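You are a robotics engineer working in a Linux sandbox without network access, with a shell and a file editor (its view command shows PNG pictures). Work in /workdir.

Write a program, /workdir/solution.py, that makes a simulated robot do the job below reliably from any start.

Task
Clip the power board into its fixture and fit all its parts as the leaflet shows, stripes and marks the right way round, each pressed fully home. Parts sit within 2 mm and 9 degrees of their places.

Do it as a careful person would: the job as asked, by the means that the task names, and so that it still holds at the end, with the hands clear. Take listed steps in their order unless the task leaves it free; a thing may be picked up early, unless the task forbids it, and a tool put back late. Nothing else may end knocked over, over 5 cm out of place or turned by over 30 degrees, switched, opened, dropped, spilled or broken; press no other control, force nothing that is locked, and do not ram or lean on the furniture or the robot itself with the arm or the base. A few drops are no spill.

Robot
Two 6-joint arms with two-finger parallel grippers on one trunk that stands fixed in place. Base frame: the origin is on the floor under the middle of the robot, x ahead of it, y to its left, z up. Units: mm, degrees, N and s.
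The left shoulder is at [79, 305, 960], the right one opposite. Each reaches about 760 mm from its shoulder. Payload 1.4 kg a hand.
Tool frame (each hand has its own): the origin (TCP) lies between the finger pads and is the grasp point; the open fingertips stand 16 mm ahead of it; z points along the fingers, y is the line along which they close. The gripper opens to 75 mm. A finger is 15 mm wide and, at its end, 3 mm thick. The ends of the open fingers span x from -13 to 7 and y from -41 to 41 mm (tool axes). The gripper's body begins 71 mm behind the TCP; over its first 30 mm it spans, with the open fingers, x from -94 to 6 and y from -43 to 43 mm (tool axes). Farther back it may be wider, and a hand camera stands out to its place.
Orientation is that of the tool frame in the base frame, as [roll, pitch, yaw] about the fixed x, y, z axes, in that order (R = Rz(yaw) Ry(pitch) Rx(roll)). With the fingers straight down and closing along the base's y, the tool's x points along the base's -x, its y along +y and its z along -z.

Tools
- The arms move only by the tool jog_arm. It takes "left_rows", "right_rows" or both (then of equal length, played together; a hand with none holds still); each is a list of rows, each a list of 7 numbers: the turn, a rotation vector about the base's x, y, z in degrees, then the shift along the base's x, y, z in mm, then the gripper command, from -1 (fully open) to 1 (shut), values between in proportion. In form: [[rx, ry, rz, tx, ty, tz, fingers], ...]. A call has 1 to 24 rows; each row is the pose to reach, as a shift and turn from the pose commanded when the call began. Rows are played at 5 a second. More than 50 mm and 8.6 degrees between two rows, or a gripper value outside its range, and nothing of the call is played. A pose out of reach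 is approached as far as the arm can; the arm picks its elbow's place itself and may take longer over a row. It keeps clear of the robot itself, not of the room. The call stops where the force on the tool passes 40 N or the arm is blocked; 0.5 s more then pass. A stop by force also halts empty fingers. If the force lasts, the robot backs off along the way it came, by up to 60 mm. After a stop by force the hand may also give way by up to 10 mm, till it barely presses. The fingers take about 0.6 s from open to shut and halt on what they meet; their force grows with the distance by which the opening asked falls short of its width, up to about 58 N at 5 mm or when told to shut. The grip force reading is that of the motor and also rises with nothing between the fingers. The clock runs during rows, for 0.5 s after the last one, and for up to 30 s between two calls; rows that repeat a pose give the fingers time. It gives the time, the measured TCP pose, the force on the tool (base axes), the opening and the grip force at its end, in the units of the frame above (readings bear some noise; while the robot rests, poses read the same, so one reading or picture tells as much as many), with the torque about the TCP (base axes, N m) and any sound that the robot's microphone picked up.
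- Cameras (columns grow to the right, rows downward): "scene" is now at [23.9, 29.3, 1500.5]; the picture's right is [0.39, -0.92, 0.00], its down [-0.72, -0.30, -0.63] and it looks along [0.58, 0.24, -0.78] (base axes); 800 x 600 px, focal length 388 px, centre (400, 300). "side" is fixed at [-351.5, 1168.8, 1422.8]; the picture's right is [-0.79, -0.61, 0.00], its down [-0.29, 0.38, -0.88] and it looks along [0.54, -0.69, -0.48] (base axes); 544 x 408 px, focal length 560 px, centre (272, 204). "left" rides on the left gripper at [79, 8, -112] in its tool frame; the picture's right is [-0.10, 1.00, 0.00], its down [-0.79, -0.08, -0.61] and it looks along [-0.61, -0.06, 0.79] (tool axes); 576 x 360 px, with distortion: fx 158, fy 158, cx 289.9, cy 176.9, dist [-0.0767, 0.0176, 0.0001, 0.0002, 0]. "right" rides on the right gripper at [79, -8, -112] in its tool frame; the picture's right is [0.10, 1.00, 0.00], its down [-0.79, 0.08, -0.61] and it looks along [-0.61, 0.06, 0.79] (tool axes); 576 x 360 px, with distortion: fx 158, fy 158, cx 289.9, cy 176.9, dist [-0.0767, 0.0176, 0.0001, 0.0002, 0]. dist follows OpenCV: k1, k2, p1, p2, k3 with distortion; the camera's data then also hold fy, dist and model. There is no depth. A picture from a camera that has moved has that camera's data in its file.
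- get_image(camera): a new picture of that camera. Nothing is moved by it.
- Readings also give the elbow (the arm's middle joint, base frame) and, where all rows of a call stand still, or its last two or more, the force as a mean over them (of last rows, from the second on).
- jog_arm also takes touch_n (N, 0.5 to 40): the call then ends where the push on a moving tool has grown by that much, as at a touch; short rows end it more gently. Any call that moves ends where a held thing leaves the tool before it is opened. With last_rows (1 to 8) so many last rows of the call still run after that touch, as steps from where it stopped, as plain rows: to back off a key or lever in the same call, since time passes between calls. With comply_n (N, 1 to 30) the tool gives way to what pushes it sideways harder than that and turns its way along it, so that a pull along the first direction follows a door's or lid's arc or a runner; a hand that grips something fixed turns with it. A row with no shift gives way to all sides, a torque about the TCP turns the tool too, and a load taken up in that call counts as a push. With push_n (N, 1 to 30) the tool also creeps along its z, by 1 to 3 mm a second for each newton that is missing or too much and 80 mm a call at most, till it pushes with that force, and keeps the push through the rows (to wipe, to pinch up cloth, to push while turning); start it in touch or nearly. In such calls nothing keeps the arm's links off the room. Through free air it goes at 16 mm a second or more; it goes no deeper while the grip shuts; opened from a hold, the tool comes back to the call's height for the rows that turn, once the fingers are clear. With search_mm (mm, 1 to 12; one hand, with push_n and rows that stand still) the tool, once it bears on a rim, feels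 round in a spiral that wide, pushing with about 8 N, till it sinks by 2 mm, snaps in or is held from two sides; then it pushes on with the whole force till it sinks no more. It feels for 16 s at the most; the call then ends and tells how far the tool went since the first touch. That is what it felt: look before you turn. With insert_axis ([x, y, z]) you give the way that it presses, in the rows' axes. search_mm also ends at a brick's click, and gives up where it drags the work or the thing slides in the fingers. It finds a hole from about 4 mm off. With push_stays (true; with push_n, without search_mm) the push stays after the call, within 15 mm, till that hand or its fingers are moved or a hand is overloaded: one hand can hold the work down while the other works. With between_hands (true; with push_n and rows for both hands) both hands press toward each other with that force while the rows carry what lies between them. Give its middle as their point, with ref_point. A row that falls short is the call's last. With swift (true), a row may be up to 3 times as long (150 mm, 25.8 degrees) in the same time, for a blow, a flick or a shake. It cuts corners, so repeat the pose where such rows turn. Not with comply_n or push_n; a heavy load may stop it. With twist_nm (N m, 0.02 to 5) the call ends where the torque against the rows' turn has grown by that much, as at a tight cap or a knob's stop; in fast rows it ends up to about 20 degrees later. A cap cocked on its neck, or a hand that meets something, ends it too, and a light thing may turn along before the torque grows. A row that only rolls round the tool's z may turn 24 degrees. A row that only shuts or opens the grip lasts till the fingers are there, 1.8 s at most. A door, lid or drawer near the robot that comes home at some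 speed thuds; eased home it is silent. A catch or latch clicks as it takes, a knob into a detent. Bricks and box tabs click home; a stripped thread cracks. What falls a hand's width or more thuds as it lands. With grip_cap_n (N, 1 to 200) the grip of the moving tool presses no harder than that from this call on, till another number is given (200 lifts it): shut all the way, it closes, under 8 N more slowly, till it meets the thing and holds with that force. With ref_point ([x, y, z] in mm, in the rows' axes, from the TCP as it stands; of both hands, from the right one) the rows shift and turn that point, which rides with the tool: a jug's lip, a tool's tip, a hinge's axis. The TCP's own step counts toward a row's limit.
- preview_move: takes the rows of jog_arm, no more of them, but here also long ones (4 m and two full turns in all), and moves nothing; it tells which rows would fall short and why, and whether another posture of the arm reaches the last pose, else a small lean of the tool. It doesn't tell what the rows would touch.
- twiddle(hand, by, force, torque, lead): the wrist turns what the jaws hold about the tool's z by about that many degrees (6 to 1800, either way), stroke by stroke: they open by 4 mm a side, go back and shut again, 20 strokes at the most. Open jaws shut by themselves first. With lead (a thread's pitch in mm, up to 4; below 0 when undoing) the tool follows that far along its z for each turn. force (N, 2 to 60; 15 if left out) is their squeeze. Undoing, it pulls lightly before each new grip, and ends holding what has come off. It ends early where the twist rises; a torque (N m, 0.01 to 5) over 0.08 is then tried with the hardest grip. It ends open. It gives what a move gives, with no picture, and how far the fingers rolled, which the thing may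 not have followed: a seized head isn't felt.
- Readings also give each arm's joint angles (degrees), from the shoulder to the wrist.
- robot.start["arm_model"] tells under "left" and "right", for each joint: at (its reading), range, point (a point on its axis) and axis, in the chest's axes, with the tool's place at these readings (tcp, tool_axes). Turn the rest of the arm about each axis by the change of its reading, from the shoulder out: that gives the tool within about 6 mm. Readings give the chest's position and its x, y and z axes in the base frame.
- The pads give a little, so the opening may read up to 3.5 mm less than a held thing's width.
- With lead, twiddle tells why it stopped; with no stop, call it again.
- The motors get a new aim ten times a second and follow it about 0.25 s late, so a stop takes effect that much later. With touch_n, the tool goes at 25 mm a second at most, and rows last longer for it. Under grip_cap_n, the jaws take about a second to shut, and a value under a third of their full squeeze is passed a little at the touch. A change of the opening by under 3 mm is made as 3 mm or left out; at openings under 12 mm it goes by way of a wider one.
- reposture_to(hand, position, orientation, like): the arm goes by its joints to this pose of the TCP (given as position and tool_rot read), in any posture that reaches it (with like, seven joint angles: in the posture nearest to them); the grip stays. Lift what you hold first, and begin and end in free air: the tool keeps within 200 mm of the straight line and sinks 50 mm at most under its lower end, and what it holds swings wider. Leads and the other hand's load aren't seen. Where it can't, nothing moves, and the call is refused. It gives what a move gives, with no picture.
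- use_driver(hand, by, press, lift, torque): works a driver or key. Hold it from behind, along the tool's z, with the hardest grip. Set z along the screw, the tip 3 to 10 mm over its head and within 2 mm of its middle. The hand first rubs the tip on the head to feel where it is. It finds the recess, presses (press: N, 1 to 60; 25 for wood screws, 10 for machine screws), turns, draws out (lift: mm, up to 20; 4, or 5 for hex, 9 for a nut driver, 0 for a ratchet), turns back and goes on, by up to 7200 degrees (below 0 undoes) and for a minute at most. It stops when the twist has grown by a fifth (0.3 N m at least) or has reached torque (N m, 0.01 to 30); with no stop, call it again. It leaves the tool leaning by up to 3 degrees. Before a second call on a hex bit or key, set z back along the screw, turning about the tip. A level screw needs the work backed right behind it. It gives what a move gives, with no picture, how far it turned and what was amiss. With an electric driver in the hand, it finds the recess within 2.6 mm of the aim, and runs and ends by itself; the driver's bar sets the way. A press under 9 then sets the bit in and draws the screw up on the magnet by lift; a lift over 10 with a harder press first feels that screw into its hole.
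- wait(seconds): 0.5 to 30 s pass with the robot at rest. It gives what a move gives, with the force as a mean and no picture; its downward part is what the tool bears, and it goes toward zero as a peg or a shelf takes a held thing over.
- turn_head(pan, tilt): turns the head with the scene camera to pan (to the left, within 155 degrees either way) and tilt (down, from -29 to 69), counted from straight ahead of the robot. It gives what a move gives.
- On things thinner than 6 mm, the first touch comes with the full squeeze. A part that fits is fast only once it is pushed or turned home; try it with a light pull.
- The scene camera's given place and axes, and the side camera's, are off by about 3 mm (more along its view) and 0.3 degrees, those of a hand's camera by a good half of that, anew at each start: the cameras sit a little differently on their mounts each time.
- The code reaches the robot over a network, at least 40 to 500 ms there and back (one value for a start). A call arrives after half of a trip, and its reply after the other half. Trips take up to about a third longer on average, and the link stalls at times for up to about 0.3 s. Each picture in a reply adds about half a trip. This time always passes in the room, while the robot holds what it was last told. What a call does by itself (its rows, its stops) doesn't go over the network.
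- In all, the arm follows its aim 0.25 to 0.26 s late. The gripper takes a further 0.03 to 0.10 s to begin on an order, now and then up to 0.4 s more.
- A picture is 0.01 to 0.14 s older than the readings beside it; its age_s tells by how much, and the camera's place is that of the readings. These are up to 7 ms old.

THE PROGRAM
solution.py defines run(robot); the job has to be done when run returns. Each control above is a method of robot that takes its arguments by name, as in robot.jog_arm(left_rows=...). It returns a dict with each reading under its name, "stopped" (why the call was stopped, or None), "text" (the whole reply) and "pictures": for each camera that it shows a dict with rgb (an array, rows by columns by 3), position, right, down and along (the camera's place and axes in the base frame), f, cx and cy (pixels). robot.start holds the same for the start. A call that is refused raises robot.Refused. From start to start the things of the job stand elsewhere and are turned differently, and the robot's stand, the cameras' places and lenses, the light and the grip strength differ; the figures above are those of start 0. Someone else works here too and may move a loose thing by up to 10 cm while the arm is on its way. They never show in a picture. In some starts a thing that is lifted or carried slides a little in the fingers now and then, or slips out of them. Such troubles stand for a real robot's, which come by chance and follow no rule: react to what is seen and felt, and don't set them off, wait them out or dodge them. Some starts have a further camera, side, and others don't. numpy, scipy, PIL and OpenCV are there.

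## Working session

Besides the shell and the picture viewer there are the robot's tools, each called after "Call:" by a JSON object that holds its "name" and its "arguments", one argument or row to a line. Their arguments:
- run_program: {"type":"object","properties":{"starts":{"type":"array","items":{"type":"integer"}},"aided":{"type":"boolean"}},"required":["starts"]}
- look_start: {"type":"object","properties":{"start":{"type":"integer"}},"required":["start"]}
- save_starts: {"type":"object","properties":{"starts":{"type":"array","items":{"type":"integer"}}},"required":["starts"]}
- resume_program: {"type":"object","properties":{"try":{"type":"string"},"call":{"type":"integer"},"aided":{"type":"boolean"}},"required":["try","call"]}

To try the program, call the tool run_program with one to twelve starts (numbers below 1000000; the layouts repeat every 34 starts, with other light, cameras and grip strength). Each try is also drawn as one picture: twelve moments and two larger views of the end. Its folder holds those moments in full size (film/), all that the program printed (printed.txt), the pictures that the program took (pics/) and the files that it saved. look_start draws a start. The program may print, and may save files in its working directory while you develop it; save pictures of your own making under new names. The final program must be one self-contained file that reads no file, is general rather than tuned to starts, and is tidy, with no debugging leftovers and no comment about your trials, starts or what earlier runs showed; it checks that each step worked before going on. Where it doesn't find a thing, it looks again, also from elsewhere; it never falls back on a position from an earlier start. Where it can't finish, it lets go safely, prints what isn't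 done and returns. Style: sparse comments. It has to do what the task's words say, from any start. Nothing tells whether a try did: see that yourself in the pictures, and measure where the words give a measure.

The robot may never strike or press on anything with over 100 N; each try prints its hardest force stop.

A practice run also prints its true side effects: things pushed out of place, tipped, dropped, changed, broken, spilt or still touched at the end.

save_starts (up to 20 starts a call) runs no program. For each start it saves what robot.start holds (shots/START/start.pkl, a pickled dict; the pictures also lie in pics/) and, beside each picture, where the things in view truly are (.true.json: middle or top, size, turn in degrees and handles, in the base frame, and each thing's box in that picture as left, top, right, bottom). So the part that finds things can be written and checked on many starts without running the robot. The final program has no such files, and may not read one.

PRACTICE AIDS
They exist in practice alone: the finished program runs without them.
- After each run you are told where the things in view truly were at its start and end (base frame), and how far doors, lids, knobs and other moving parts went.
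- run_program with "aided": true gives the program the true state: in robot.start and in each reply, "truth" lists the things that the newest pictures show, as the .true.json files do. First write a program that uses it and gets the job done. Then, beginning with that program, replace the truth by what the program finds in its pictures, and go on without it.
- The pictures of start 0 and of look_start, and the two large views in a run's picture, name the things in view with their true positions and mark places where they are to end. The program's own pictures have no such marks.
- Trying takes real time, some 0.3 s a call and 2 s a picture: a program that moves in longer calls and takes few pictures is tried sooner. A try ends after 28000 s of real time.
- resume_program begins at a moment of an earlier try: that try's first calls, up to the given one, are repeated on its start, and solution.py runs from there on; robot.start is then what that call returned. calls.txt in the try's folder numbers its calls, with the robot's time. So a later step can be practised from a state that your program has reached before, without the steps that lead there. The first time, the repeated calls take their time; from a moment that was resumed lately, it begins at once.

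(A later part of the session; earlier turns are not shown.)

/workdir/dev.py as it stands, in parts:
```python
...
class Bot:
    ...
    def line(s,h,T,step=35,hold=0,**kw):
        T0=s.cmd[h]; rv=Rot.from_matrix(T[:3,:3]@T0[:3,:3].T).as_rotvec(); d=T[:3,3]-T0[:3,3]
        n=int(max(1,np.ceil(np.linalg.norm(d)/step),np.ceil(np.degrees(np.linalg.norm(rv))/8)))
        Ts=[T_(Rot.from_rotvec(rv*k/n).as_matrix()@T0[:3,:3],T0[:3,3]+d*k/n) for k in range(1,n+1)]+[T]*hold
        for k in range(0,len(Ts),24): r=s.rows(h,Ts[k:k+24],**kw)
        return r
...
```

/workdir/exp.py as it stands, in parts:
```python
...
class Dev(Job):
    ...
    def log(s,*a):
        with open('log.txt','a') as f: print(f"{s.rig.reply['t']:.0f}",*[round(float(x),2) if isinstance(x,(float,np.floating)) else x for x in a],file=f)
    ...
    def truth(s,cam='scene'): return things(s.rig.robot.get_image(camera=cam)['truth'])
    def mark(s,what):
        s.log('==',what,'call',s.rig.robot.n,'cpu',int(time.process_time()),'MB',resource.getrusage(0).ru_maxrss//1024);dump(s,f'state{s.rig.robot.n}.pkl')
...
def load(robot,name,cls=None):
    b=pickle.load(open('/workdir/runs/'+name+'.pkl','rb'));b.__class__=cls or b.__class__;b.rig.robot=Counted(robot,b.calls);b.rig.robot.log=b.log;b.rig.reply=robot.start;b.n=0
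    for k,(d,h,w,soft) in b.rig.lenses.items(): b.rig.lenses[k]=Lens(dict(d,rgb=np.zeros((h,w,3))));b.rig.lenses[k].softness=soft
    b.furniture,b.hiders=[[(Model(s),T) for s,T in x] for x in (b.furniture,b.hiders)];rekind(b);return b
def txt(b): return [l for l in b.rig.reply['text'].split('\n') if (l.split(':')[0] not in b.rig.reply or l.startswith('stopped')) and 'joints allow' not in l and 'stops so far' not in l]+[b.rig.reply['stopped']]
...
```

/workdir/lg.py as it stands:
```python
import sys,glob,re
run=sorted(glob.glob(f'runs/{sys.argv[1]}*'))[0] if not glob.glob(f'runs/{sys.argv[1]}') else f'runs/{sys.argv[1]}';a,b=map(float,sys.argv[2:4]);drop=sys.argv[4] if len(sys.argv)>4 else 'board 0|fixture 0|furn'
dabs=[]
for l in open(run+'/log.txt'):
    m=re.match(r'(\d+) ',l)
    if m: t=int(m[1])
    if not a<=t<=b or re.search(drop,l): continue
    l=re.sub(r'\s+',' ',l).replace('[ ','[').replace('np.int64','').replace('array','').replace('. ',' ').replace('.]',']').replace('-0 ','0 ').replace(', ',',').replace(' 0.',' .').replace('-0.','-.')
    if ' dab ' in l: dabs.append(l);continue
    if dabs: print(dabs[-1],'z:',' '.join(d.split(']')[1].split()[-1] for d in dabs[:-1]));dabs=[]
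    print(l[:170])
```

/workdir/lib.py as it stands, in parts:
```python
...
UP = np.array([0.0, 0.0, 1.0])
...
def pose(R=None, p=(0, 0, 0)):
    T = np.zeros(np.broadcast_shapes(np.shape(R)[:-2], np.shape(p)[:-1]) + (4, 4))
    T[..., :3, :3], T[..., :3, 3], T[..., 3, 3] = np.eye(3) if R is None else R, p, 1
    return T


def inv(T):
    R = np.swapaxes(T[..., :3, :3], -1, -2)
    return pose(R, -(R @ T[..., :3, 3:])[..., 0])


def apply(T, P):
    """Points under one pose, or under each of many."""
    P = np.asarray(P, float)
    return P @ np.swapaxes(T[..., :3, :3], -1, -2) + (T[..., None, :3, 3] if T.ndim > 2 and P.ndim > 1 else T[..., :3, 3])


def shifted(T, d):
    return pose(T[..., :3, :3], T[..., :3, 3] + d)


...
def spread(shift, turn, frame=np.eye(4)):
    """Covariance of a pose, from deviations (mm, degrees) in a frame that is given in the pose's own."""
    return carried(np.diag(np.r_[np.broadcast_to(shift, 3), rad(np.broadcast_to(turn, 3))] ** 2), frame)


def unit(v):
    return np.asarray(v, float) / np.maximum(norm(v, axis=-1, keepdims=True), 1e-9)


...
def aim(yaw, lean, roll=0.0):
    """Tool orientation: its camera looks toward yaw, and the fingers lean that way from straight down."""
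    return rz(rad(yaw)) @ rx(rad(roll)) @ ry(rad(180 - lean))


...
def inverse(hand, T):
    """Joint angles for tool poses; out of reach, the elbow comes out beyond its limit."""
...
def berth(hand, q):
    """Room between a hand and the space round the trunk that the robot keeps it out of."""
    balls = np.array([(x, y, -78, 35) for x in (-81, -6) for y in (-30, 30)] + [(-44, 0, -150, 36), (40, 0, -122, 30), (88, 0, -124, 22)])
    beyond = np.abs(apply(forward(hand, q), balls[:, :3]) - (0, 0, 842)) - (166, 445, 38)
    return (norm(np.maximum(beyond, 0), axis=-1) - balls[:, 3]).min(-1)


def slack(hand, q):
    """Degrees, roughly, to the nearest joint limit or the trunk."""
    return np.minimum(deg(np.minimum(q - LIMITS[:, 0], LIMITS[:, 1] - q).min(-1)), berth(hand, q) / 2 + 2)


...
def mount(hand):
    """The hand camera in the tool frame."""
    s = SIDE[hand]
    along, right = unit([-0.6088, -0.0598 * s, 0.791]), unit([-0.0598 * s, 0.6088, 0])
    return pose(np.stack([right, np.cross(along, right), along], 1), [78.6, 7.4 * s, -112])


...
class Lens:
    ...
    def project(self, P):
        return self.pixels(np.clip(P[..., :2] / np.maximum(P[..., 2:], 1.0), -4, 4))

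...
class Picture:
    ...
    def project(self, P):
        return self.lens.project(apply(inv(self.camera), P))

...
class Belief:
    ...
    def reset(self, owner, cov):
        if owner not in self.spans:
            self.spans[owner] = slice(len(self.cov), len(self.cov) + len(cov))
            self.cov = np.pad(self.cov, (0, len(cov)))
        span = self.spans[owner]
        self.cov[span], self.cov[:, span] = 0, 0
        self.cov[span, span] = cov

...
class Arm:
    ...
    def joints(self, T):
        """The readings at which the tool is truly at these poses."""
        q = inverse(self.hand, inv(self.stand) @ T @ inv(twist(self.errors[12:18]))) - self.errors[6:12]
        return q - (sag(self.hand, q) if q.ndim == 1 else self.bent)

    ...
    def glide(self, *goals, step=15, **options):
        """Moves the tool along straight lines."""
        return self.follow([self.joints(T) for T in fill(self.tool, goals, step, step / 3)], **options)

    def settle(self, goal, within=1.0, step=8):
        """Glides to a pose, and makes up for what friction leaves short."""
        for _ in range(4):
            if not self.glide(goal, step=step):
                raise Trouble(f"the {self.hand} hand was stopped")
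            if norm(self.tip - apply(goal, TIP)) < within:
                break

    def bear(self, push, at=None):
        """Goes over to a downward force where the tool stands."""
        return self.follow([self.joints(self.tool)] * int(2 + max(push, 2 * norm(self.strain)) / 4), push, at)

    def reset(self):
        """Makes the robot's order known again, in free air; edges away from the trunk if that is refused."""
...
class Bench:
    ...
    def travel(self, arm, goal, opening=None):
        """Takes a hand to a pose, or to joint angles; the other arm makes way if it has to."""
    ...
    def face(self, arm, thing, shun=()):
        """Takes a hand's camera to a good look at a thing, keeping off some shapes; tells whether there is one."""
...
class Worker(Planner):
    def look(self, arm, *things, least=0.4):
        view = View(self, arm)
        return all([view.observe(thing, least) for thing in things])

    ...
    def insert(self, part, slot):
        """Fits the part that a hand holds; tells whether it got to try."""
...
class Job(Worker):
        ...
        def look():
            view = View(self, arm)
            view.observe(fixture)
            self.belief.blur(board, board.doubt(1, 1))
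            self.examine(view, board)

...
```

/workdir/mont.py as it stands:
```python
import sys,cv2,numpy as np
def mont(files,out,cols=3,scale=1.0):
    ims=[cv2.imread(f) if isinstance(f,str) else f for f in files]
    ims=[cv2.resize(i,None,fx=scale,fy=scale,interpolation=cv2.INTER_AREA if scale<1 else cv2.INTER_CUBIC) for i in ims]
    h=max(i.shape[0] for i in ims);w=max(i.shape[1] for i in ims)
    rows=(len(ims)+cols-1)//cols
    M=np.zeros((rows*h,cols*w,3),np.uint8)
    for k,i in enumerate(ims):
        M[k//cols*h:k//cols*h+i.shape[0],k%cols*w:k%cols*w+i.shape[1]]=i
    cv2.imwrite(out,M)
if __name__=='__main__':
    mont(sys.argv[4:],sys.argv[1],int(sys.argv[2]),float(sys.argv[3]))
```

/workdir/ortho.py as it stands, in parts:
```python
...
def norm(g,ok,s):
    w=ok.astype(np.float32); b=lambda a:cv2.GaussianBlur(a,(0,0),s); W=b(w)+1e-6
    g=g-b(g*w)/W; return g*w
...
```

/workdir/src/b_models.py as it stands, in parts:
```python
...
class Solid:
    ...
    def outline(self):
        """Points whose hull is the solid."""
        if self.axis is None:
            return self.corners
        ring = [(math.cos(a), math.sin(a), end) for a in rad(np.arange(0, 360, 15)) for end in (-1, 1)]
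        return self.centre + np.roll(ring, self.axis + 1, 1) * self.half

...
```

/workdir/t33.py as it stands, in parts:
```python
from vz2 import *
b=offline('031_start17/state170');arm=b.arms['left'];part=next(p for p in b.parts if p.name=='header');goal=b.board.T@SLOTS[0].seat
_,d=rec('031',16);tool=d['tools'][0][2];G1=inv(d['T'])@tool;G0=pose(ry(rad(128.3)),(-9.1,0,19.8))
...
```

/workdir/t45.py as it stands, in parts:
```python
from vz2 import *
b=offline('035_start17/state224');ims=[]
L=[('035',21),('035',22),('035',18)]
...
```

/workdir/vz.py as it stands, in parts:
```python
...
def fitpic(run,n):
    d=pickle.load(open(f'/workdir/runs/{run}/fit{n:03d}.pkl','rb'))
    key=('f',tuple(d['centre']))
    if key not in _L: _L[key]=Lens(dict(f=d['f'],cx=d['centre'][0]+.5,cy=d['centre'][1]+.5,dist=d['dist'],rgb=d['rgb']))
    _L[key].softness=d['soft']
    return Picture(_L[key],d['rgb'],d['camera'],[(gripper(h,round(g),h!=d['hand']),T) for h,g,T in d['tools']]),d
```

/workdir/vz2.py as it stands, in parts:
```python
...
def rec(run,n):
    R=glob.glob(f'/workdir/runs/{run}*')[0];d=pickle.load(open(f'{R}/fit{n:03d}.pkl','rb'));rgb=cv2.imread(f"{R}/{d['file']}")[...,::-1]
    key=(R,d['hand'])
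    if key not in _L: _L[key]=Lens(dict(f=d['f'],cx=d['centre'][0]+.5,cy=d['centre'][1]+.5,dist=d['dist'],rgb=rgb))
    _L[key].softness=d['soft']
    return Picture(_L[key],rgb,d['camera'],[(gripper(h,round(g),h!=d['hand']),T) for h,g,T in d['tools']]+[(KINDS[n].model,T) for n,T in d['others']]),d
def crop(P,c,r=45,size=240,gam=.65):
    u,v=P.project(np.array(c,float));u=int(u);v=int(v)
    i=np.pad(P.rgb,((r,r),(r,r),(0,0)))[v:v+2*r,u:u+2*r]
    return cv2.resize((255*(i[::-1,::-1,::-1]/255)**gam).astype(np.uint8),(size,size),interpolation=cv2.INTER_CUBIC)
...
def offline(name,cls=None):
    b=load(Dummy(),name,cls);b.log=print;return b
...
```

```bash
cd /workdir && ls runs/036_start7/pics | grep -v png | sed -n 125,150p | tr '\n' ' '; cat > t47.py <<'E'
from vz2 import *
import hashlib
R='runs/036_start7/'
idx={}
for n in (172,173,174,179,180):
    P,d=rec('036_start7',n)
    for f in sorted(glob.glob(R+'pics/*_'+d['hand']+'.png')):
        if f not in idx: idx[f]=cv2.imread(f)[100:110,200:210].copy()
        if np.abs(idx[f].astype(int)-P.rgb[100:110,200:210,::-1]).max()<1:
            j=json.load(open(f[:-3]+'json'));C=pose(Rotation.from_matrix(np.stack([j['right'],j['down'],j['along']],1)).as_matrix(),j['position']);T=C@inv(mount(d['hand']))
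            q=inverse(d['hand'],T)
            print(n,f[-14:],T[:3,3],deg(q),'berth',berth(d['hand'],q),[ (h,T[:3,3]) for h,g,T in d['tools']]);break
E
python t47.py
```

```text
381_left.json 388_left.json 398_left.json 400_right.json 402_right.json 404_right.json 410_right.json 425_scene.json 427_right.json 429_right.json 431_right.json 433_right.json 435_right.json 442_left.json 443_right.json 446_right.json 448_right.json 470_right.json 473_right.json 478_left.json 483_left.json 494_scene.json 496_right.json 498_right.json 500_right.json 504_left.json 172 /473_right.png [371.1   6.  831.4] [ 53.5  23.  130.7 -22.6  30.8  26.9] berth 35.27110803980196 [('left', array([145.4, 608.8, 984.8])), ('right', array([369.3,   0.8, 827.5]))]
173 s/478_left.png [326.1 -13.5 789.4] [ 44.8  29.1 117.9   5.4 -20.2 -32.5] berth 90.93748357676856 [('left', array([324.2,  -9.1, 784.8])), ('right', array([ 143.7, -612.5, 1000.9]))]
174 s/483_left.png [326.9  -7.5 769.3] [ 44.1  31.9 119.2   1.7 -20.1 -31.8] berth 91.72624476166072 [('left', array([325.6,  -3. , 765.1])), ('right', array([ 143.7, -612.4, 1000.9]))]
179 s/504_left.png [324.2 -36.5 779.4] [  57.    43.1   92.2   44.5   -1.5 -103.1] berth 38.42240039275248 [('left', array([323. , -30. , 774.4])), ('right', array([ 144.7, -612.9, 1000.1]))]
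180 s/510_left.png [331.4 -32.5 761.9] [  56.    45.2   93.1   41.2   -1.2 -103.6] berth 45.045773684229516 [('left', array([329.1, -25.4, 756.7])), ('right', array([ 144.7, -612.8, 1000.2]))]
```

```bash
cd /workdir && ls runs/036_start7 | grep -v -E '^(fit|shot|odd|scene|state)'; ls runs/036_start7/film | head -30; ls runs/036_start7/pics | tail -4; grep -h "fuse" runs/036_start7/log.txt | tail -8 | cut -c1-150
```

```text
calls.txt
film
film.png
log.txt
pics
printed.txt
solution.py
00_0s.png
01_84s.png
02_174s.png
03_278s.png
04_529s.png
05_791s.png
06_1035s.png
07_1266s.png
08_1520s.png
09_1603s.png
10_1841s.png
11_2127s.png
902_left.json
902_left.png
907_left.json
907_left.png
1779 ident 273 [343.1 -27.3] fuse 81 m0.49 p-0.36 | header 140 m0.40 p0.12 |
1785 ident 274 [305.9 -66.5] fuse 273 m0.79 p0.90 | small ca 592 m0.74 p0.72 |
1792 ident 275 [ 412.7 -136.6] fuse 168 m0.55 p0.64 | regulato 125 m0.40 p0.01 |
1832 ident 279 [305.8   6.2] fuse 168 m0.70 p0.64 | small ca 236 m0.81 p0.68 |
1860 ident 282 [343.1 -27.2] fuse 110 m0.54 p-0.34 | header 130 m0.31 p0.40 |
1865 ident 283 [305.9 -66.4] fuse 284 m0.76 p0.89 | small ca 606 m0.75 p0.76 |
1872 ident 284 [ 412.9 -136.3] fuse 250 m0.69 p0.75 | regulato 145 m0.46 p0.62 |
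1879 ident 285 [ 531.8 -138.4] fuse 94 m0.54 p-0.46 | regulato 3 m0.30 p0.27 |
```

```bash
cd /workdir && cat > t48.py <<'E'
from vz2 import *
b=offline('036_start7/state422')
c=apply(b.board.T,(-16,-7,13));out=[]
for n in range(169,330):
    try: P,d=rec('036_start7',n)
    except Exception: continue
    p=apply(inv(P.camera),c);uv=P.project(c)
    if 20<uv[0]<556 and 20<uv[1]<340 and p[2]>0: out.append((norm(p),n,unit(P.camera[:3,3]-c)[2],d['file']))
out.sort();seen=set();ims=[]
for far,n,el,f in out:
    if f in seen: continue
    seen.add(f);P,d=rec('036_start7',n);i=crop(P,c,int(158*34/far),240,.7);cv2.putText(i,f'{n} {el:.2f}',(2,12),0,.45,(0,255,255),1);ims.append(i)
mont(ims[:12],'v/a.png',4,1)
E
rm -f v/*; python t48.py
```

```text
(no output)
```

View /workdir/v/a.png

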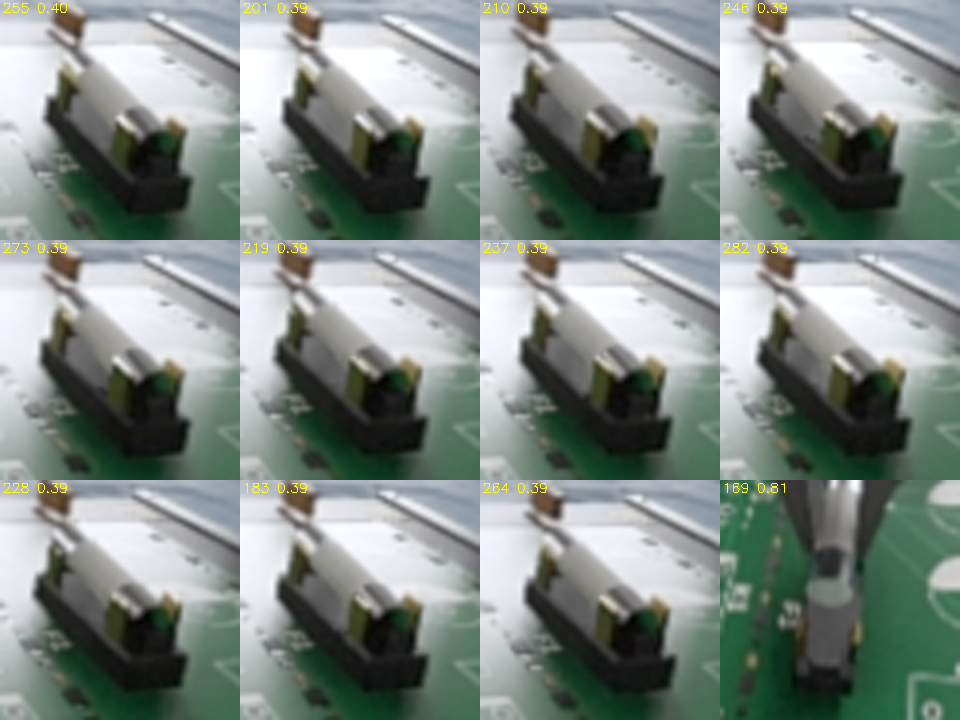

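```bash
cd /workdir && cat > t49.py <<'E'
from vz2 import *
out=[]
for run,st in (('035_start17','state170'),('036_start17',None),('036_start7','state352')):
    st=st or sorted(glob.glob(f'runs/{run}/state*'),key=lambda f:int(f.split('state')[-1][:-4]))[-1].split('/')[-1][:-4]
    b=offline(run+'/'+st)
    c=apply(b.board.T,(-16,-7,11))
    for n in range(30 if run[:3]=='036' else 1,166 if run=='036_start7' else 600):
        try: d=pickle.load(open(f'runs/{run}/fit{n:03d}.pkl','rb'))
        except Exception: continue
        p=apply(inv(d['camera']),c)
        if (np.abs(p[:2])<p[2]*np.array((1.5,1))).all(): out.append((p[2],run,n,b.board.T[:3,:3].T@unit(d['camera'][:3,3]-c),d['file'],c))
out.sort(key=lambda o:o[0]);seen=[];ims=[]
for far,run,n,el,f,c in out:
    if any(el@e>.97 for e in seen): continue
    seen.append(el);P,d=rec(run,n);i=crop(P,c,int(158*30/far),240,.6);cv2.putText(i,f'{run[:3]} {n} {el}',(2,12),0,.45,(0,255,255),1);ims.append(i)
    if len(ims)==12: break
mont(ims,'v/a.png',4,1)
E
rm -f v/*; python t49.py
```

```text
(no output)
```

View /workdir/v/a.png

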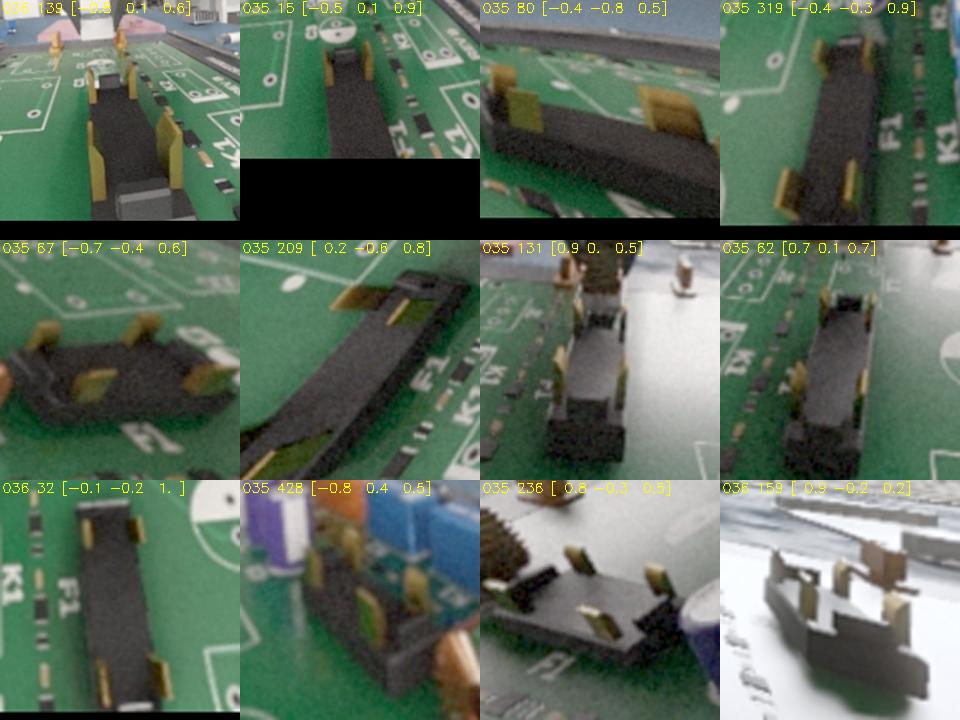

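```bash
cd /workdir && cat tn.py tune.py | head -60; cat > t50.py <<'E'
from ov import *
def draw_on(run,n,items,c,r,size=480):
    P,d=rec(run,n);k=6
    u,v=P.project(c).astype(int);R=int(158*r/apply(inv(P.camera),c)[2])
    img=cv2.resize((255*(P.rgb[...,::-1]/255)**.55).astype(np.uint8),None,fx=k,fy=k,interpolation=cv2.INTER_CUBIC)
    for m,T in items:
        for s in m.solids:
            if s.half.max()>50: continue
            C=((P.project(apply(T,s.outline()))+.5)*k).astype(int)
            if s.axis is None:
                for i in range(8):
                    for j in (1,2,4):
                        if not i&j: cv2.line(img,C[i],C[i|j],(255,0,255),1)
            else: cv2.polylines(img,[C[::2],C[1::2]],True,(0,0,255),1)
    img=np.pad(img,((R*k,)*2,(R*k,)*2,(0,0)))[v*k:(v+2*R)*k,u*k:(u+2*R)*k]
    return cv2.resize(img[::-1,::-1],(size,size),interpolation=cv2.INTER_AREA)
if __name__=='__main__':
  ims=[]
  for run,st,n in (('036_start7','state352',139),('035_start17','state170',80),('035_start17','state170',236),('036_start7','state422',183)):
    b=offline(run+'/'+st);P,d=rec(run,n)
    e=fit(P,BOARD.model,b.board.T,spread(2,.7),(2,1,0,0));print(e.match);T=e.T;items=[(BOARD.model,T)]
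    if n==183:
        m=KINDS['fuse'].model;f=fit(P,m,T@pose(None,(-16,-7,15)),spread((3,.3,3),(1,8,1)),(1,0,0,0));print(f.match,tw(inv(T)@f.T));items.append((m,f.T))
    ims.append(draw_on(run,n,items,apply(T,(-16,-7,11)),30))
  mont(ims,'v/a.png',2,1)
E
rm -f v/*; python t50.py
```

```text
from vz2 import *
from tune import tune
import re,inspect
def views(runs,name,most=16,fix=None):
    out=[]
    for run in runs:
        seen=set()
        for l in open(glob.glob(f'runs/{run}*')[0]+'/log.txt'):
            m=re.search(r'see (\d+) . '+name[:9]+r'.*\|T (\S+) (\S+) (\S+) y(\S+) t(\S+)',l)
            if not m: continue
            n=int(m[1]);e=np.array(m.groups()[1:],float);P,d=rec(run,n);T=d['T']
            if d['file'] in seen or norm(e[:3])>8: continue
            if not KINDS[name].marked: e[3]=(e[3]+90)%180-90
            if name=='fuse': e[4]=0
            if abs(e[3])>160 and fix is not None: T=T@fix
            elif abs(e[3:]).max()>7: continue
            seen.add(d['file']);out.append((apply(inv(P.camera)@T,KINDS[name].model.middle)[2],[P,T,T]))
    return [v for _,v in sorted(out,key=lambda o:o[0])[:most]]
def go(build,V,rounds=4,out='a'):
    par={k:v.default for k,v in inspect.signature(build).parameters.items()};print(len(V),'views')
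    M=build(**par);par=tune(build,par,V,rounds,1.5,spread(1.5,2,pose(None,M.middle)),scale=.5);M=build(**par)
    es=[fit(v[0],M,v[1],spread(1,1),(0,0)) for v in V];print([(round(float(e.match),2),int(e.gain)) for e in es])
    acc={}
    for v,e in zip(V,es):
        c=e.last
        if not c: continue
        d=Drawing(c.lens,M,c.T,c.box);w=d.layers.sum((0,1));f=e.T[2,:3][c.groups%6//2]*(1-2*(c.groups%2))
        for g,t,a,f in zip(c.groups,c.tints,w,f):
            if a>6: acc.setdefault(list(PAINTS)[g//6],[]).append(t/(.68+.32*f))
    for k,a in acc.items(): print(k,len(a),np.median(a,0).round(),np.std(np.mean(a,1)).round(),PAINTS[k][0])
    mont([show(e.last,160) for e in es[:9] if e.last],f'v/{out}.png',3,1)
from vz import *
def tune(build,par,views,rounds=3,prior=1.5,cov=None,step=.4,scale=0,fine=3):
    "views: list of [picture,T,Tprior]; refines T in place and returns params"
    names=list(par);x0=np.array([par[n] for n in names],float);x=x0.copy();cov=spread(4,3) if cov is None else cov
    for it in range(rounds):
        mk=lambda x:build(**dict(zip(names,x)))
        M=mk(x);var=[]
        for i in range(len(x)):
            pair=[]
            for s in(-1,1):
                m=mk(x+s*step*np.eye(len(x))[i]);m.box=M.box;pair.append(m)
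            var.append(pair)
        H=np.eye(len(x))/prior**2;g=H@(x-x0);ms=[]
        for v in views:
            P=v[0];e=fit(P,M,v[2],cov,(scale,scale),start=v[1]);v[1]=e.T;ms.append(e.match)
            c=Comparison(P,M,v[1],scale,fine)
            if c.count<12: continue
            use=c.use;r=(c.whole-c.target)[use]
            cols=[]
            for a,b in var:
                ca,cb=Comparison(P,a,v[1],scale,fine),Comparison(P,b,v[1],scale,fine)
                cols.append(((cb.whole-ca.whole)/(2*step))[use])
            for d,s in zip(np.eye(6),[.3]*3+[.3/M.box.half.max()]*3):
                o=[]
                for sg in(-1,1):
                    cc=Comparison(P,M,v[1]@twist(d*s*sg),scale,fine);W=np.zeros(P.rgb.shape,np.float32);u0,v0,u1,v1=cc.box;W[v0:v1,u0:u1]=cc.whole;u0,v0,u1,v1=c.box;o.append(W[v0:v1,u0:u1])
                cols.append(((o[1]-o[0])/(2*s))[use])
            J=np.stack(cols,-1);miss=(r*r).sum(1);s2=np.mean(miss)+5
            w=c.trust[use]/(1+miss/(3*s2))/s2/4
0.74512345
0.504595
0.39311844
0.65852255
0.812654 [-17.3  -7.   13.6  -0.    0.9   0.1]
```

View /workdir/v/a.png

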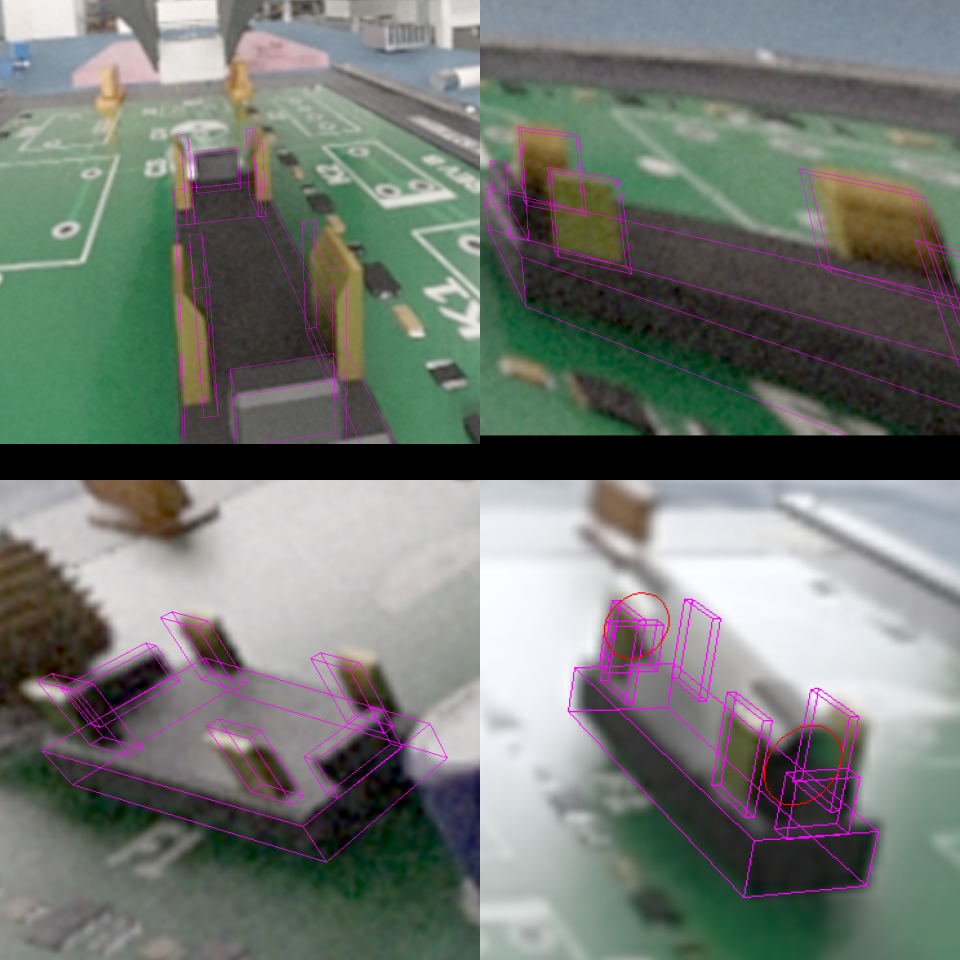

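```bash
cd /workdir
cat > solution.py <<'E'
import sys; sys.path.insert(0,'/workdir')
from exp import *
def run(robot):
    b=load(robot,'036_start7/state422');arm=b.arms['right'];arm.reset()
    part=next(p for p in b.parts if p.name=='fuse')
    def tr(tag):
        t=[t for t in b.truth('right') if 'fuse' in t['name']]
        b.log(tag,apply(inv(b.board.T),apply(arm.tool,(0,0,16))),arm.force,arm.gap,[(x['name'],x['centre'],x.get('yaw'),x.get('tilt')) for x in t],txt(b))
    r=robot.get_image(camera='right');b.log([t for t in (r['truth'] if isinstance(r['truth'],list) else r['truth'].get('things',[])) if 'fuse' in str(t)])
    tr('start')
    best=None
    for flip in (0,180):
        for lean in range(-40,41,5):
            R=b.board.T[:3,:3]@aim(flip,lean);T=pose(R,apply(b.board.T,(-16,-7,22))-R@(0,0,16));s=slack('right',arm.joints(T))
            if s>8 and (best is None or abs(lean)<best[0]): best=abs(lean),T
    b.log('lean',best[0]);T=best[1]
    b.travel(arm,shifted(T,20*UP),4);b.look(arm,b.board);arm.settle(shifted(T,6*UP),.7);b.look(arm,b.board);arm.settle(shifted(T,4*UP),.7)
    arm.glide(shifted(T,2*UP),T,shifted(T,-2*UP));tr('touch')
    for push in (5,10,15,20,25,30,34):
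        arm.bear(push);tr(push)
    arm.bear(0);tr(0)
    arm.glide(shifted(T,30*UP),step=8);tr('up');b.look(arm,b.board)
    b.face(arm,part);b.look(arm,b.board,part);b.mark('end')
E
```

```text
(no output)
```

Call:
{"name": "resume_program", "arguments": {
  "try": "036_start7",
  "call": 422,
  "aided": true
}}

```text
start 7: the program ran to its end; ended at 907 s after 37 calls; force stops 0; side effects: none; picture: runs/037_start7/film.png
truly, at the start (base frame, mm): power board middle [637.0, 318.0, 767.0], turned -96.0 degrees; signal header middle [509.0, -159.0, 746.0], turned 50.0 degrees; small capacitor middle [304.0, 9.0, 748.0], turned -88.0 degrees; small capacitor middle [310.0, -42.0, 748.0], turned -95.0 degrees; board relay middle [626.0, -321.0, 753.0], turned 119.0 degrees; board relay middle [479.0, -36.0, 754.0], turned -144.0 degrees; ring choke middle [337.0, -17.0, 756.0], turned 96.0 degrees; transformer middle [607.0, -198.0, 759.0], turned -127.0 degrees; three-way terminal middle [512.0, 496.0, 747.0], turned 146.0 degrees; four-way terminal middle [387.0, -448.0, 747.0], turned -150.0 degrees; large capacitor middle [338.0, 449.0, 752.0], turned -3.0 degrees; large capacitor middle [342.0, 153.0, 752.0], turned -102.0 degrees; finned regulator middle [297.0, -233.0, 751.0], turned 178.0 degrees; cartridge fuse middle [330.0, -114.0, 745.0], turned -176.0 degrees; front left swing clip middle [450.0, 107.0, 759.0], turned to 0.0 degrees (shut 0.0, open 90.0); front right swing clip middle [447.0, -111.0, 759.0], turned to 0.0 degrees (shut 0.0, open 90.0)
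truly, at the end (base frame, mm): power board middle [480.0, -3.0, 760.0], turned -91.0 degrees; signal header middle [472.0, -85.0, 757.0], turned -92.0 degrees; small capacitor middle [304.0, 9.0, 748.0], turned -88.0 degrees; small capacitor middle [310.0, -42.0, 748.0], turned -95.0 degrees; board relay middle [626.0, -321.0, 753.0], turned 119.0 degrees; board relay middle [619.0, -278.0, 746.0], turned -90.0 degrees; ring choke middle [337.0, -17.0, 756.0], turned 96.0 degrees; transformer middle [607.0, -139.0, 759.0], turned -129.0 degrees; three-way terminal middle [512.0, 496.0, 747.0], turned 146.0 degrees; four-way terminal middle [387.0, -448.0, 747.0], turned -150.0 degrees; large capacitor middle [338.0, 449.0, 752.0], turned -3.0 degrees; large capacitor middle [342.0, 153.0, 752.0], turned -102.0 degrees; finned regulator middle [297.0, -233.0, 751.0], turned 178.0 degrees; cartridge fuse middle [474.0, 15.0, 769.0], turned -91.0 degrees; back left swing clip middle [510.0, 102.0, 759.0], turned to 90.0 degrees (shut 0.0, open 90.0); front left swing clip middle [454.0, 103.0, 759.0], turned to 90.0 degrees (shut 0.0, open 90.0)
truly, parts that move: front left swing clip turns from 0 (shut) to 90 (open) degrees: 0 at the start, 0 to 90 on the way, 90 at the end; front right swing clip turns from 0 (shut) to 90 (open) degrees: 0 at the start, 0 to 90 on the way, 90 at the end; back left swing clip turns from 0 (shut) to 90 (open) degrees: 0 at the start, 0 to 90 on the way, 90 at the end; back right swing clip turns from 0 (shut) to 90 (open) degrees: 0 at the start, 0 to 90 on the way, 90 at the end
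```

```bash
cd /workdir && cut -c1-420 runs/037*/log.txt
```

```text
870 [{'name': 'cartridge fuse', 'centre': [474.0, 15.0, 769.0], 'size': [38.0, 10.0, 10.0], 'yaw': -91.0, 'tilt': 10, 'foot_top_z': [761.0, 777.0]}]
870 start [-15.5 -10.5  55. ] [-0.1 -0.5 -0.2] 16.0 [('cartridge fuse', [474.0, 15.0, 769.0], -91.0, 10)] [None]
870 lean 10
871   see 1 r board 0.83 5064 0.89 
875   see 2 r board 0.82 5691 0.88 
881 touch [-16.2  -6.4  22.7] [1.3 0.9 1.8] 4.0 [('cartridge fuse', [474.0, 15.0, 769.0], -91.0, 10)] [None]
882 5 [-16.4  -6.1  22.9] [-2.3 -1.3  5.6] 4.0 [('cartridge fuse', [474.0, 15.0, 769.0], -91.0, 10)] [None]
884 10 [-16.4  -6.3  22.5] [ 0.6  1.6 13.2] 4.0 [('cartridge fuse', [474.0, 15.0, 769.0], -91.0, 10)] [None]
886 15 [-16.6  -6.   23.3] [ 1.7  2.7 16.4] 4.0 [('cartridge fuse', [474.0, 15.0, 769.0], -91.0, 10)] [None]
889 20 [-17.   -5.7  24.2] [-0.2  0.4 20.7] 4.0 [('cartridge fuse', [474.0, 15.0, 769.0], -91.0, 10)] [None]
891 25 [-16.2  -6.6  23.4] [ 1.6 -0.2 26.6] 4.0 [('cartridge fuse', [474.0, 15.0, 769.0], -91.0, 10)] [None]
894 30 [-15.1  -7.9  19.3] [ 0.6  0.1 30.5] 4.0 [('cartridge fuse', [474.0, 15.0, 769.0], -91.0, 10)] [None]
897 34 [-14.9  -8.1  18.5] [ 0.2  0.6 33.6] 4.2 [('cartridge fuse', [474.0, 15.0, 769.0], -91.0, 11)] [None]
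900 0 [-16.   -7.1  22. ] [-3.8 -2.2  0.1] 4.0 [('cartridge fuse', [474.0, 15.0, 769.0], -91.0, 11)] [None]
902 up [-16.   -7.2  50.4] [-0.8  0.5 -1.4] 4.0 [('cartridge fuse', [474.0, 15.0, 769.0], -91.0, 11)] [None]
902   see 3 r board 0.83 5116 0.9 
907   see 4 r board 0.82 2583 0.83 
907   see 5 r fuse 0.71 120 0.88 [ 1  1  0  0  1 -3] |T 0 -1 -2 y179 t79
907 == end call 458 cpu 2 MB 159
```

```bash
cd /workdir && for r in 035_start17 036_start7 036_start17; do grep -E "dab|==|sits" runs/$r/log.txt | sed -E 's/ +/ /g; s/\[ /[/g; s/call.*//' | awk '/==/{printf "\n%s: ", $0; next} /sits/{printf "%s %s %s %s %s",$2,$3,$4,$5,$6; next} {match($0,/\] \[[^]]*\]/); printf "%s ", substr($0,RSTART+2,RLENGTH-2)}'; done | cut -c1-700; echo; python lg.py 035_start17 2209 2900 'dab|board|weigh' | cut -c1-90 | head -70
```

```text
350 == 8 fit the header : [1.2 1. 5.7] [0.4 -0.5 5.3] [-0.4 -1.6 2.3] [0.1 -0.6 0.5] sits [-0.6 -0.6 0.2 -0.9
445 == 9 fit the fuse : 
554 == 10 fit the choke : [-0.4 -1.1 0.5] [-0.5 -1.5 -1.3] sits [0.7 -1. -3.2 -2.7[0.6 -0.2 4.7] [0.4 -0.2 4.7] [-0.1 -0.5 4.9] [-0.6 1. 5. ] [-0.1 0.4 4.6] [-0.7 -0.4 4.7] [-0.9 -0.2 1.8] [-1.4 -0.5 -0.4] sits [-1.1 0.6 24.6 171.9[0.1 -0.2 4. ] [-0.9 0.4 3.8] [-0.1 -0.3 3.4] [-1.9 1.5 3.6] [-0.5 1. 3. ] [-2.6 2.8 3.5] [-0.5 -0. 3.2] [-3.7 1.5 3.9] [-0.1 -1.7 3.1] [-2.5 0.4 3.2] [-0.4 1.4 3.2] [-3.4 4.2 4.3] [-1.5 -0.3 3.8] [0.1 1.1 4.5] [-1.7 -0.4 4.8] [0.6 -0.6 4.5] [1.9 0.5 4.2] [-2.3 -1.1 4.6] [2.1 -0. 4.6] [0.4 -0.2 4.3] [-2.8 -1.3 4.8] [0. 0.7 4.8] [0.8 -0.9 4.6] [-0.4 -0.6 4.6] [0.6 1.6 4.7] [1.2 -2.4 4.5] [0.1 0.7 5.1] [-2.2 0.1 4.5] [0.5 -0.6 4.6] [-1.1 -0.7 3.4] [-3.1 1. 3.2] [-1.3
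1220 == 11 fit the small capacitor : [-0.4 -1.6 6.2] [-0.3 -0.1 0.7] [2.2 -1.7 0.1] sits [0.7 1.4 -0.2 2.5[-0.4 -1.2 4.2] [0.2 -0.5 3.8] [-0. -0.1 3.7] [0.1 0.4 2.9] [0.4 0.6 -1.2] sits [-0.1 -0.4 -0.5 -1.1
1407 == 12 fit the small capacitor : [-0. 1.9 2.6] [-0.6 1.2 0.1] sits [1.4 -0.3 2.1 2.2[0.6 -0.6 5.4] [-0.1 -1.1 5.4] [0.7 -0.9 5.2] [0.9 2.1 5.5] [-2. 1.8 5.5] [-0.4 0.3 5.4] [-0. 3. 5.5] [-4.2 -1.8 5.5] [0.9 -0.3 5.5] [1.4 -0.5 4.8] [1.2 -3.4 5.5] [-0.5 1.9 5.3] [0.1 -1.1 4.9] [-0.4 0.4 5.2] [-2.3 1.9 5.5] [0.1 0.3 4.8] [1.4 -0.3 4.5] [-0.6 0.5 5.4] [2.8 -1.7 5.4] [-1.1 -0.8 5.4] [-2.1 -0.9 5.2] [3.5 0.3 5.3] [-0.5 0.3 5.3] [-2.6 -1.7 5.5] [-0.1 -0.9 5.1] [1.4 0.1 3.1] [1.2 0.5 -0.4] sits [0.5 0.4 -0.5 -0.
1787 == 13 fit the relay : [0.1 -0.4 4.3] [-1.2 1.1 4.2] [-0.4 0.2 3.3] [-0.4 0.3 -1. ] sits [0.9 -0.7 -0.5 -1.7
1848 == 14 fit the relay : [-1.2 0.8 3.8] [0.3 -0.4 1.7] [-0. -0.1 -1.5] sits [1.7 -0.5 -0.4 -0.9
1942 == 15 fit the four-way terminal : [-0.2 0.6 2.8] [-0.1 0.8 0.3] sits [-1.7 1.1 2.3 1.2[1.3 -1.9 0.3] [2.4 -1.2 -0.5] sits [1.1 -2.2 -0.3 0.1
2209 == 16 fit the three-way terminal : [0.1 1.2 5.9] [-0.2 0.4 3.2] [-0.3 0.3 1.2] sits [-30.4 24.3 15.3 -67.9[-0. 0.1 9.3] [-0.2 -0.1 9.2] [-0.1 -0.5 8.6] [-0.3 -0.8 8.5] [-0.2 -1.3 9. ] [-0.3 -1.4 9. ] [-0.3 -1.1 8.2] [-0.2 -1.2 8.2] [-0.2 -0.2 9.5] [0. -0. 9.9] [-0.3 -0.6 9.7] [-0.5 -0.6 9.6] [-0.4 -0.7 8.8] [0.4 -0.1 9.6] [0.1 -0.6 9.3] [0.3 -1.2 8.5] [0.7 -1.4 9.5] [0.3 -1.5 9.8] [0.6 -1.9 9.1] [0.5 -1.3 9.7] [-0.4 -1.5 9.2] [-0.1 -2.1 9.2] [0. -1.2 9.5] [-0.4 -1.8 9.7] 
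0 == 0 find the things : 
75 == 1 empty the fixture : 
105 == 2 lay the board in : [-2. -0.7 3.4] [-1.5 -0.3 2.8] [1. -0.1 0.4] [1.2 0.3 -0.3] 
151 == 3 shut a clip : 
166 == 4 shut a clip : 
184 == 5 shut a clip : 
220 == 6 shut a clip : 
235 == 7 look round : 
386 == 8 fit the header : [-1.4 0.4 -0.5] [-0.8 -0.3 -2. ] sits True [-0. -0.7 -0.2]
746 == 9 fit the fuse : sits True [0.1 -3.7 0.2]
868 == 10 fit the choke : 
1910 == 11 fit the small capacitor : 
0 == 0 find the things : 
88 == 1 empty the fixture : 
88 == 2 lay the board in : [-0.1 -3.8 3.9] [0.4 -3.2 3.5] [0.4 -0.6 0.8] [0.4 0.1 0.2] 
141 == 3 shut a clip : 
157 == 4 shut a clip : 
174 == 5 shut a clip : 
211 == 6 shut a clip : 
227 == 7 look round : 
366 == 8 fit the header : 

2209 see 360 r four-way .75 72 .89 [1 -2 0 0 0 0] |T 1 1 -5 y-179 t-180 
2209 sits [1.1 -2.2 -.3 .1 .1 .1] 
2209 == 16 fit the three-way terminal call 1064 cpu 230 
2220 see 361 l three-way .89 157 .74 [-1 0 0 0 0 -1] |T 2 0 1 y-1 t0 
2220 plan three-way terminal 2.23 right ((30),([0 ,14.3,6 ,63.1,-63.1,73.1])) 
2239 see 362 r three-way .76 111 .96 [0 0 1 1 0 0] |T 3 -1 1 y0 t1 
2240 see 363 r three-way .78 114 .96 [0 0 0 1 0 0] |T 3 -1 1 y-1 t1 
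2244 seize right True 29.3 30 [-.2 0 0 0 .2 -.2] 
2258 see 365 l three-way .7 70 .76 [-1 0 -2 -3 1 0] |T -1 1 1 y-1 t-1 
2258 see 366 r three-way .78 103 .94 [0 0 0 1 0 0] |T -1 0 1 y-2 t-1 
2258 gauged [0.2 13.8 8.3 64 -64.7 72.2] moved [-.2 .6 -1.5 -1.8 .2 .4] 
2258 plan three-way terminal inf 1.7 None 
2273 see 368 r three-way .84 58 .73 |T -1 0 0 y0 t-1 
2273 shift .77 
2273 see 370 l three-way .61 4 .33 [0 0 0 0 0 0] |T -1 0 0 y0 t-1 
2289 see 373 l three-way .51 -43 .8 [0 0 0 0 0 0] |T 0 0 1 y2 t0 
2289 see 374 l three-way .51 -40 .8 [0 0 0 0 0 0] |T 0 0 1 y2 t0 
2295 see 377 l three-way .78 114 .85 [0 -1 0 -4 1 0] |T -1 1 2 y2 t-2 
2295 see 378 r three-way .79 31 .8 [0 0 1 0 -1 0] |T -1 1 2 y1 t-3 
2295 gauged [0.4 14.1 8.5 67.4 -67.9 70.8] moved [-.4 -.9 .9 -4.3 .3 -.5] 
2295 plan three-way terminal inf 1.77 None 
2308 see 380 r three-way .67 6 .74 |T -1 1 1 y1 t-5 
2308 shift 1.68 
2308 see 382 l three-way .76 71 .67 [-1 1 0 0 0 0] |T 0 1 1 y1 t-5 
2310 see 384 l three-way .74 89 .64 [0 0 0 0 0 0] |T 0 1 2 y1 t-5 
2312 see 386 l three-way .81 64 .7 [0 0 0 0 0 0] |T 0 1 2 y1 t-5 
2319 seize left True 13.1 14 [1.2 .2 .1 .1 -.2 -.1] 
2329 see 389 r three-way .86 180 .9 [1 0 -1 1 0 0] |T 0 1 0 y0 t-2 
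2329 see 390 l three-way .83 59 .67 [0 1 0 0 1 0] |T 0 0 0 y1 t-2 
2329 gauged [-5 -.7 22.2 .3 160 -.6] moved [0.9 .9 -.6 .4 .4 .3] 
2329 plan three-way terminal .19 inf None 
2339 see 392 l three-way .83 70 .04 |T 1 0 1 y0 t-2 
2339 shift .6 
2349 !! ['heard: snap'] 
2358 press 31 [0.5 .3 30.4] [-65.3 -48.7 -3.3 -.8 .4 .3] 
2364 see 395 l three-way .76 79 .34 [0 0 0 0 0 0] |T 0 0 1 y-1 t0 
2364 see 396 l three-way .77 81 .34 [0 0 0 0 0 0] |T 0 0 1 y-1 t0 
2364 sits [-30.4 24.3 15.3 -67.9 64 72.5] 
2364 TROUBLE the three-way terminal doesn't sit right 
2368 see 397 l three-way .27 -96 .61 [0 0 0 0 0 0] |T 36 26 10 y82 t85 
2368 see 398 l three-way .28 -89 .61 [0 0 0 0 0 0] |T 36 26 10 y82 t85 
2368 plan three-way terminal inf None None 
2368 TROUBLE no hand can get at the three-way terminal 
2378 see 399 l three-way .72 85 .83 [2 -1 0 6 -3 17] |T 58 8 -14 y175 t93 
2378 plan three-way terminal inf None None 
2378 TROUBLE no hand can get at the three-way terminal 
2385 see 400 l three-way .13 -435 -.57 [0 0 0 0 0 0] |T 58 8 -14 y175 t93 
2385 see 401 l three-way .46 -67 -.9 [0 0 0 0 0 0] |T 58 8 -14 y175 t93 
2385 plan three-way terminal 2.29 left ((30),([0 ,-14.4,8.7,-64.8,-64.8,-72 ])) 
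2399 see 402 l three-way .5 67 .73 [0 0 0 0 0 0] |T 13 3 7 y15 t97 
2399 see 403 l three-way .5 66 .74 [0 0 0 0 0 0] |T 13 3 7 y15 t97 
2399 plan three-way terminal 1.06 left ((14),([-.3,0 ,28.1,173.6,0 ,47.4])) 
2405 see 404 l three-way .32 -118 -.29 [0 0 0 0 0 0] |T 0 25 -7 y-88 t110 
2405 see 405 l three-way .62 68 .88 [0 0 0 0 0 0] |T 0 25 -7 y-88 t110 
2405 plan three-way terminal 1.95 left ((14),([1.8,0 ,-8.5,0 ,-5.6,0 ])) 
2414 see 406 l three-way .73 49 .78 [4 -3 4 3 1 -10] |T -11 7 -3 y177 t177 
2420 see 407 l three-way .61 56 .75 [-2 1 3 0 0 -1] |T -11 5 -6 y178 t177 
2430 seize left False 28.1 14 [0 0 0 0 0 0] 
2431 TROUBLE the three-way terminal is not where it was 
2440 furn [(1631,0.37),(1636,0.37)] 
2440 furn [(891,0.78)] 
2440 furn [(930,0.88)] 
2440 furn [(261,0.54)] 
2449 ident 409 [270.8 -235.9] fuse 310 m0.71 p0.78 | 
2453 ident 410 [370.3 -172.9] header -9 m0.45 p-.43 | choke 113 m0.37 p0.33 | 
2460 ident 411 [489.4 -189.6] fuse 85 m0.36 p-.01 | regulato -32 m0.29 p-.60 | 
2468 ident 412 [409.9 89.5] header 66 m0.53 p-.64 | regulato 182 m0.36 p0.53 | 
2476 ident 413 [418.1 20.9] three-wa 390 m0.77 p0.54 | fuse 57 m0.50 p0.62 | 
2481 ident 414 [525.7 34.2] three-wa -47 m0.58 p0.63 | choke 233 m0.48 p0.56 | 
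2494 furn [(1653,0.37),(1638,0.37)] 
```

```bash
cd /workdir && grep -h -B1 -A1 "heard" runs/03[3-7]*/log.txt | cut -c1-100 | head -60; grep -c heard runs/*/log.txt | grep -v ":0"; grep -E "press [1-9]" runs/035_start17/log.txt | cut -c1-80
```

```text
2349   dab 1 [-0.  -0.8] [-0.3  0.3  1.2] 0.0
2349   !! ['heard: snap']
2358   press 31 [ 0.5  0.3 30.4] [-65.3 -48.7  -3.3  -0.8   0.4   0.3]
--
2608   seize left True 13.1 14 [-0.  -0.9  0.  -0.3 -0.  -0.1]
2610   !! ['heard: pop']
2623   see 432 r three-way 0.73 343 0.81 [ 3 -2 -3 -1 -3 -1] |T -1 1 2 y-0 t0
runs/035_start17/log.txt:2
439   press 31 [ 0.5 -0.4 31.1] [ 82.7 -11.   -3.1  -0.7   0.    0.3]
692   press 31 [ 0.3 -1.3 28.9] [-68.3 -13.4  -6.   -1.2   0.5   0.6]
785   press 31 [ 0.9 -0.4 30.4] [-67.7 -10.8  -5.1  -0.5  -0.1  -1.7]
1214   press 31 [ 0.3  1.7 29.9] [-63.3 -10.4  -6.7  -0.8   0.2   3.1]
1338   press 31 [ 1.1 -0.4 29.4] [ 33.3 -11.3  -4.3  -1.3  -1.2  -0.1]
1402   press 31 [ 1.4  0.2 29. ] [32.8 -9.3 -8.1 -0.8 -0.  -0.5]
1593   press 31 [-1.4  0.5 29.7] [ 57.2 -10.6  -5.2   0.1   0.8 179.9]
1781   press 31 [-0.1 -0.2 29.5] [  56.4  -11.9   -5.7   -0.1   -1.2 -179.7]
1843   press 31 [-0.2  1.1 30.2] [-19.7 -49.2  -5.6  -0.6  -0.1   0.1]
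1936   press 31 [ 0.   1.4 28.7] [ 20.1 -49.3  -6.4  -0.9  -0.5   0.1]
2029   press 31 [ 0.9 -0.9 32. ] [ 62.8 -47.8  -3.3  -0.6   0.3  -0.4]
2204   press 31 [ 0.9  3.3 28.7] [ 65.7 -52.5  -4.7  -0.8   0.1   0.6]
2358   press 31 [ 0.5  0.3 30.4] [-65.3 -48.7  -3.3  -0.8   0.4   0.3]
```

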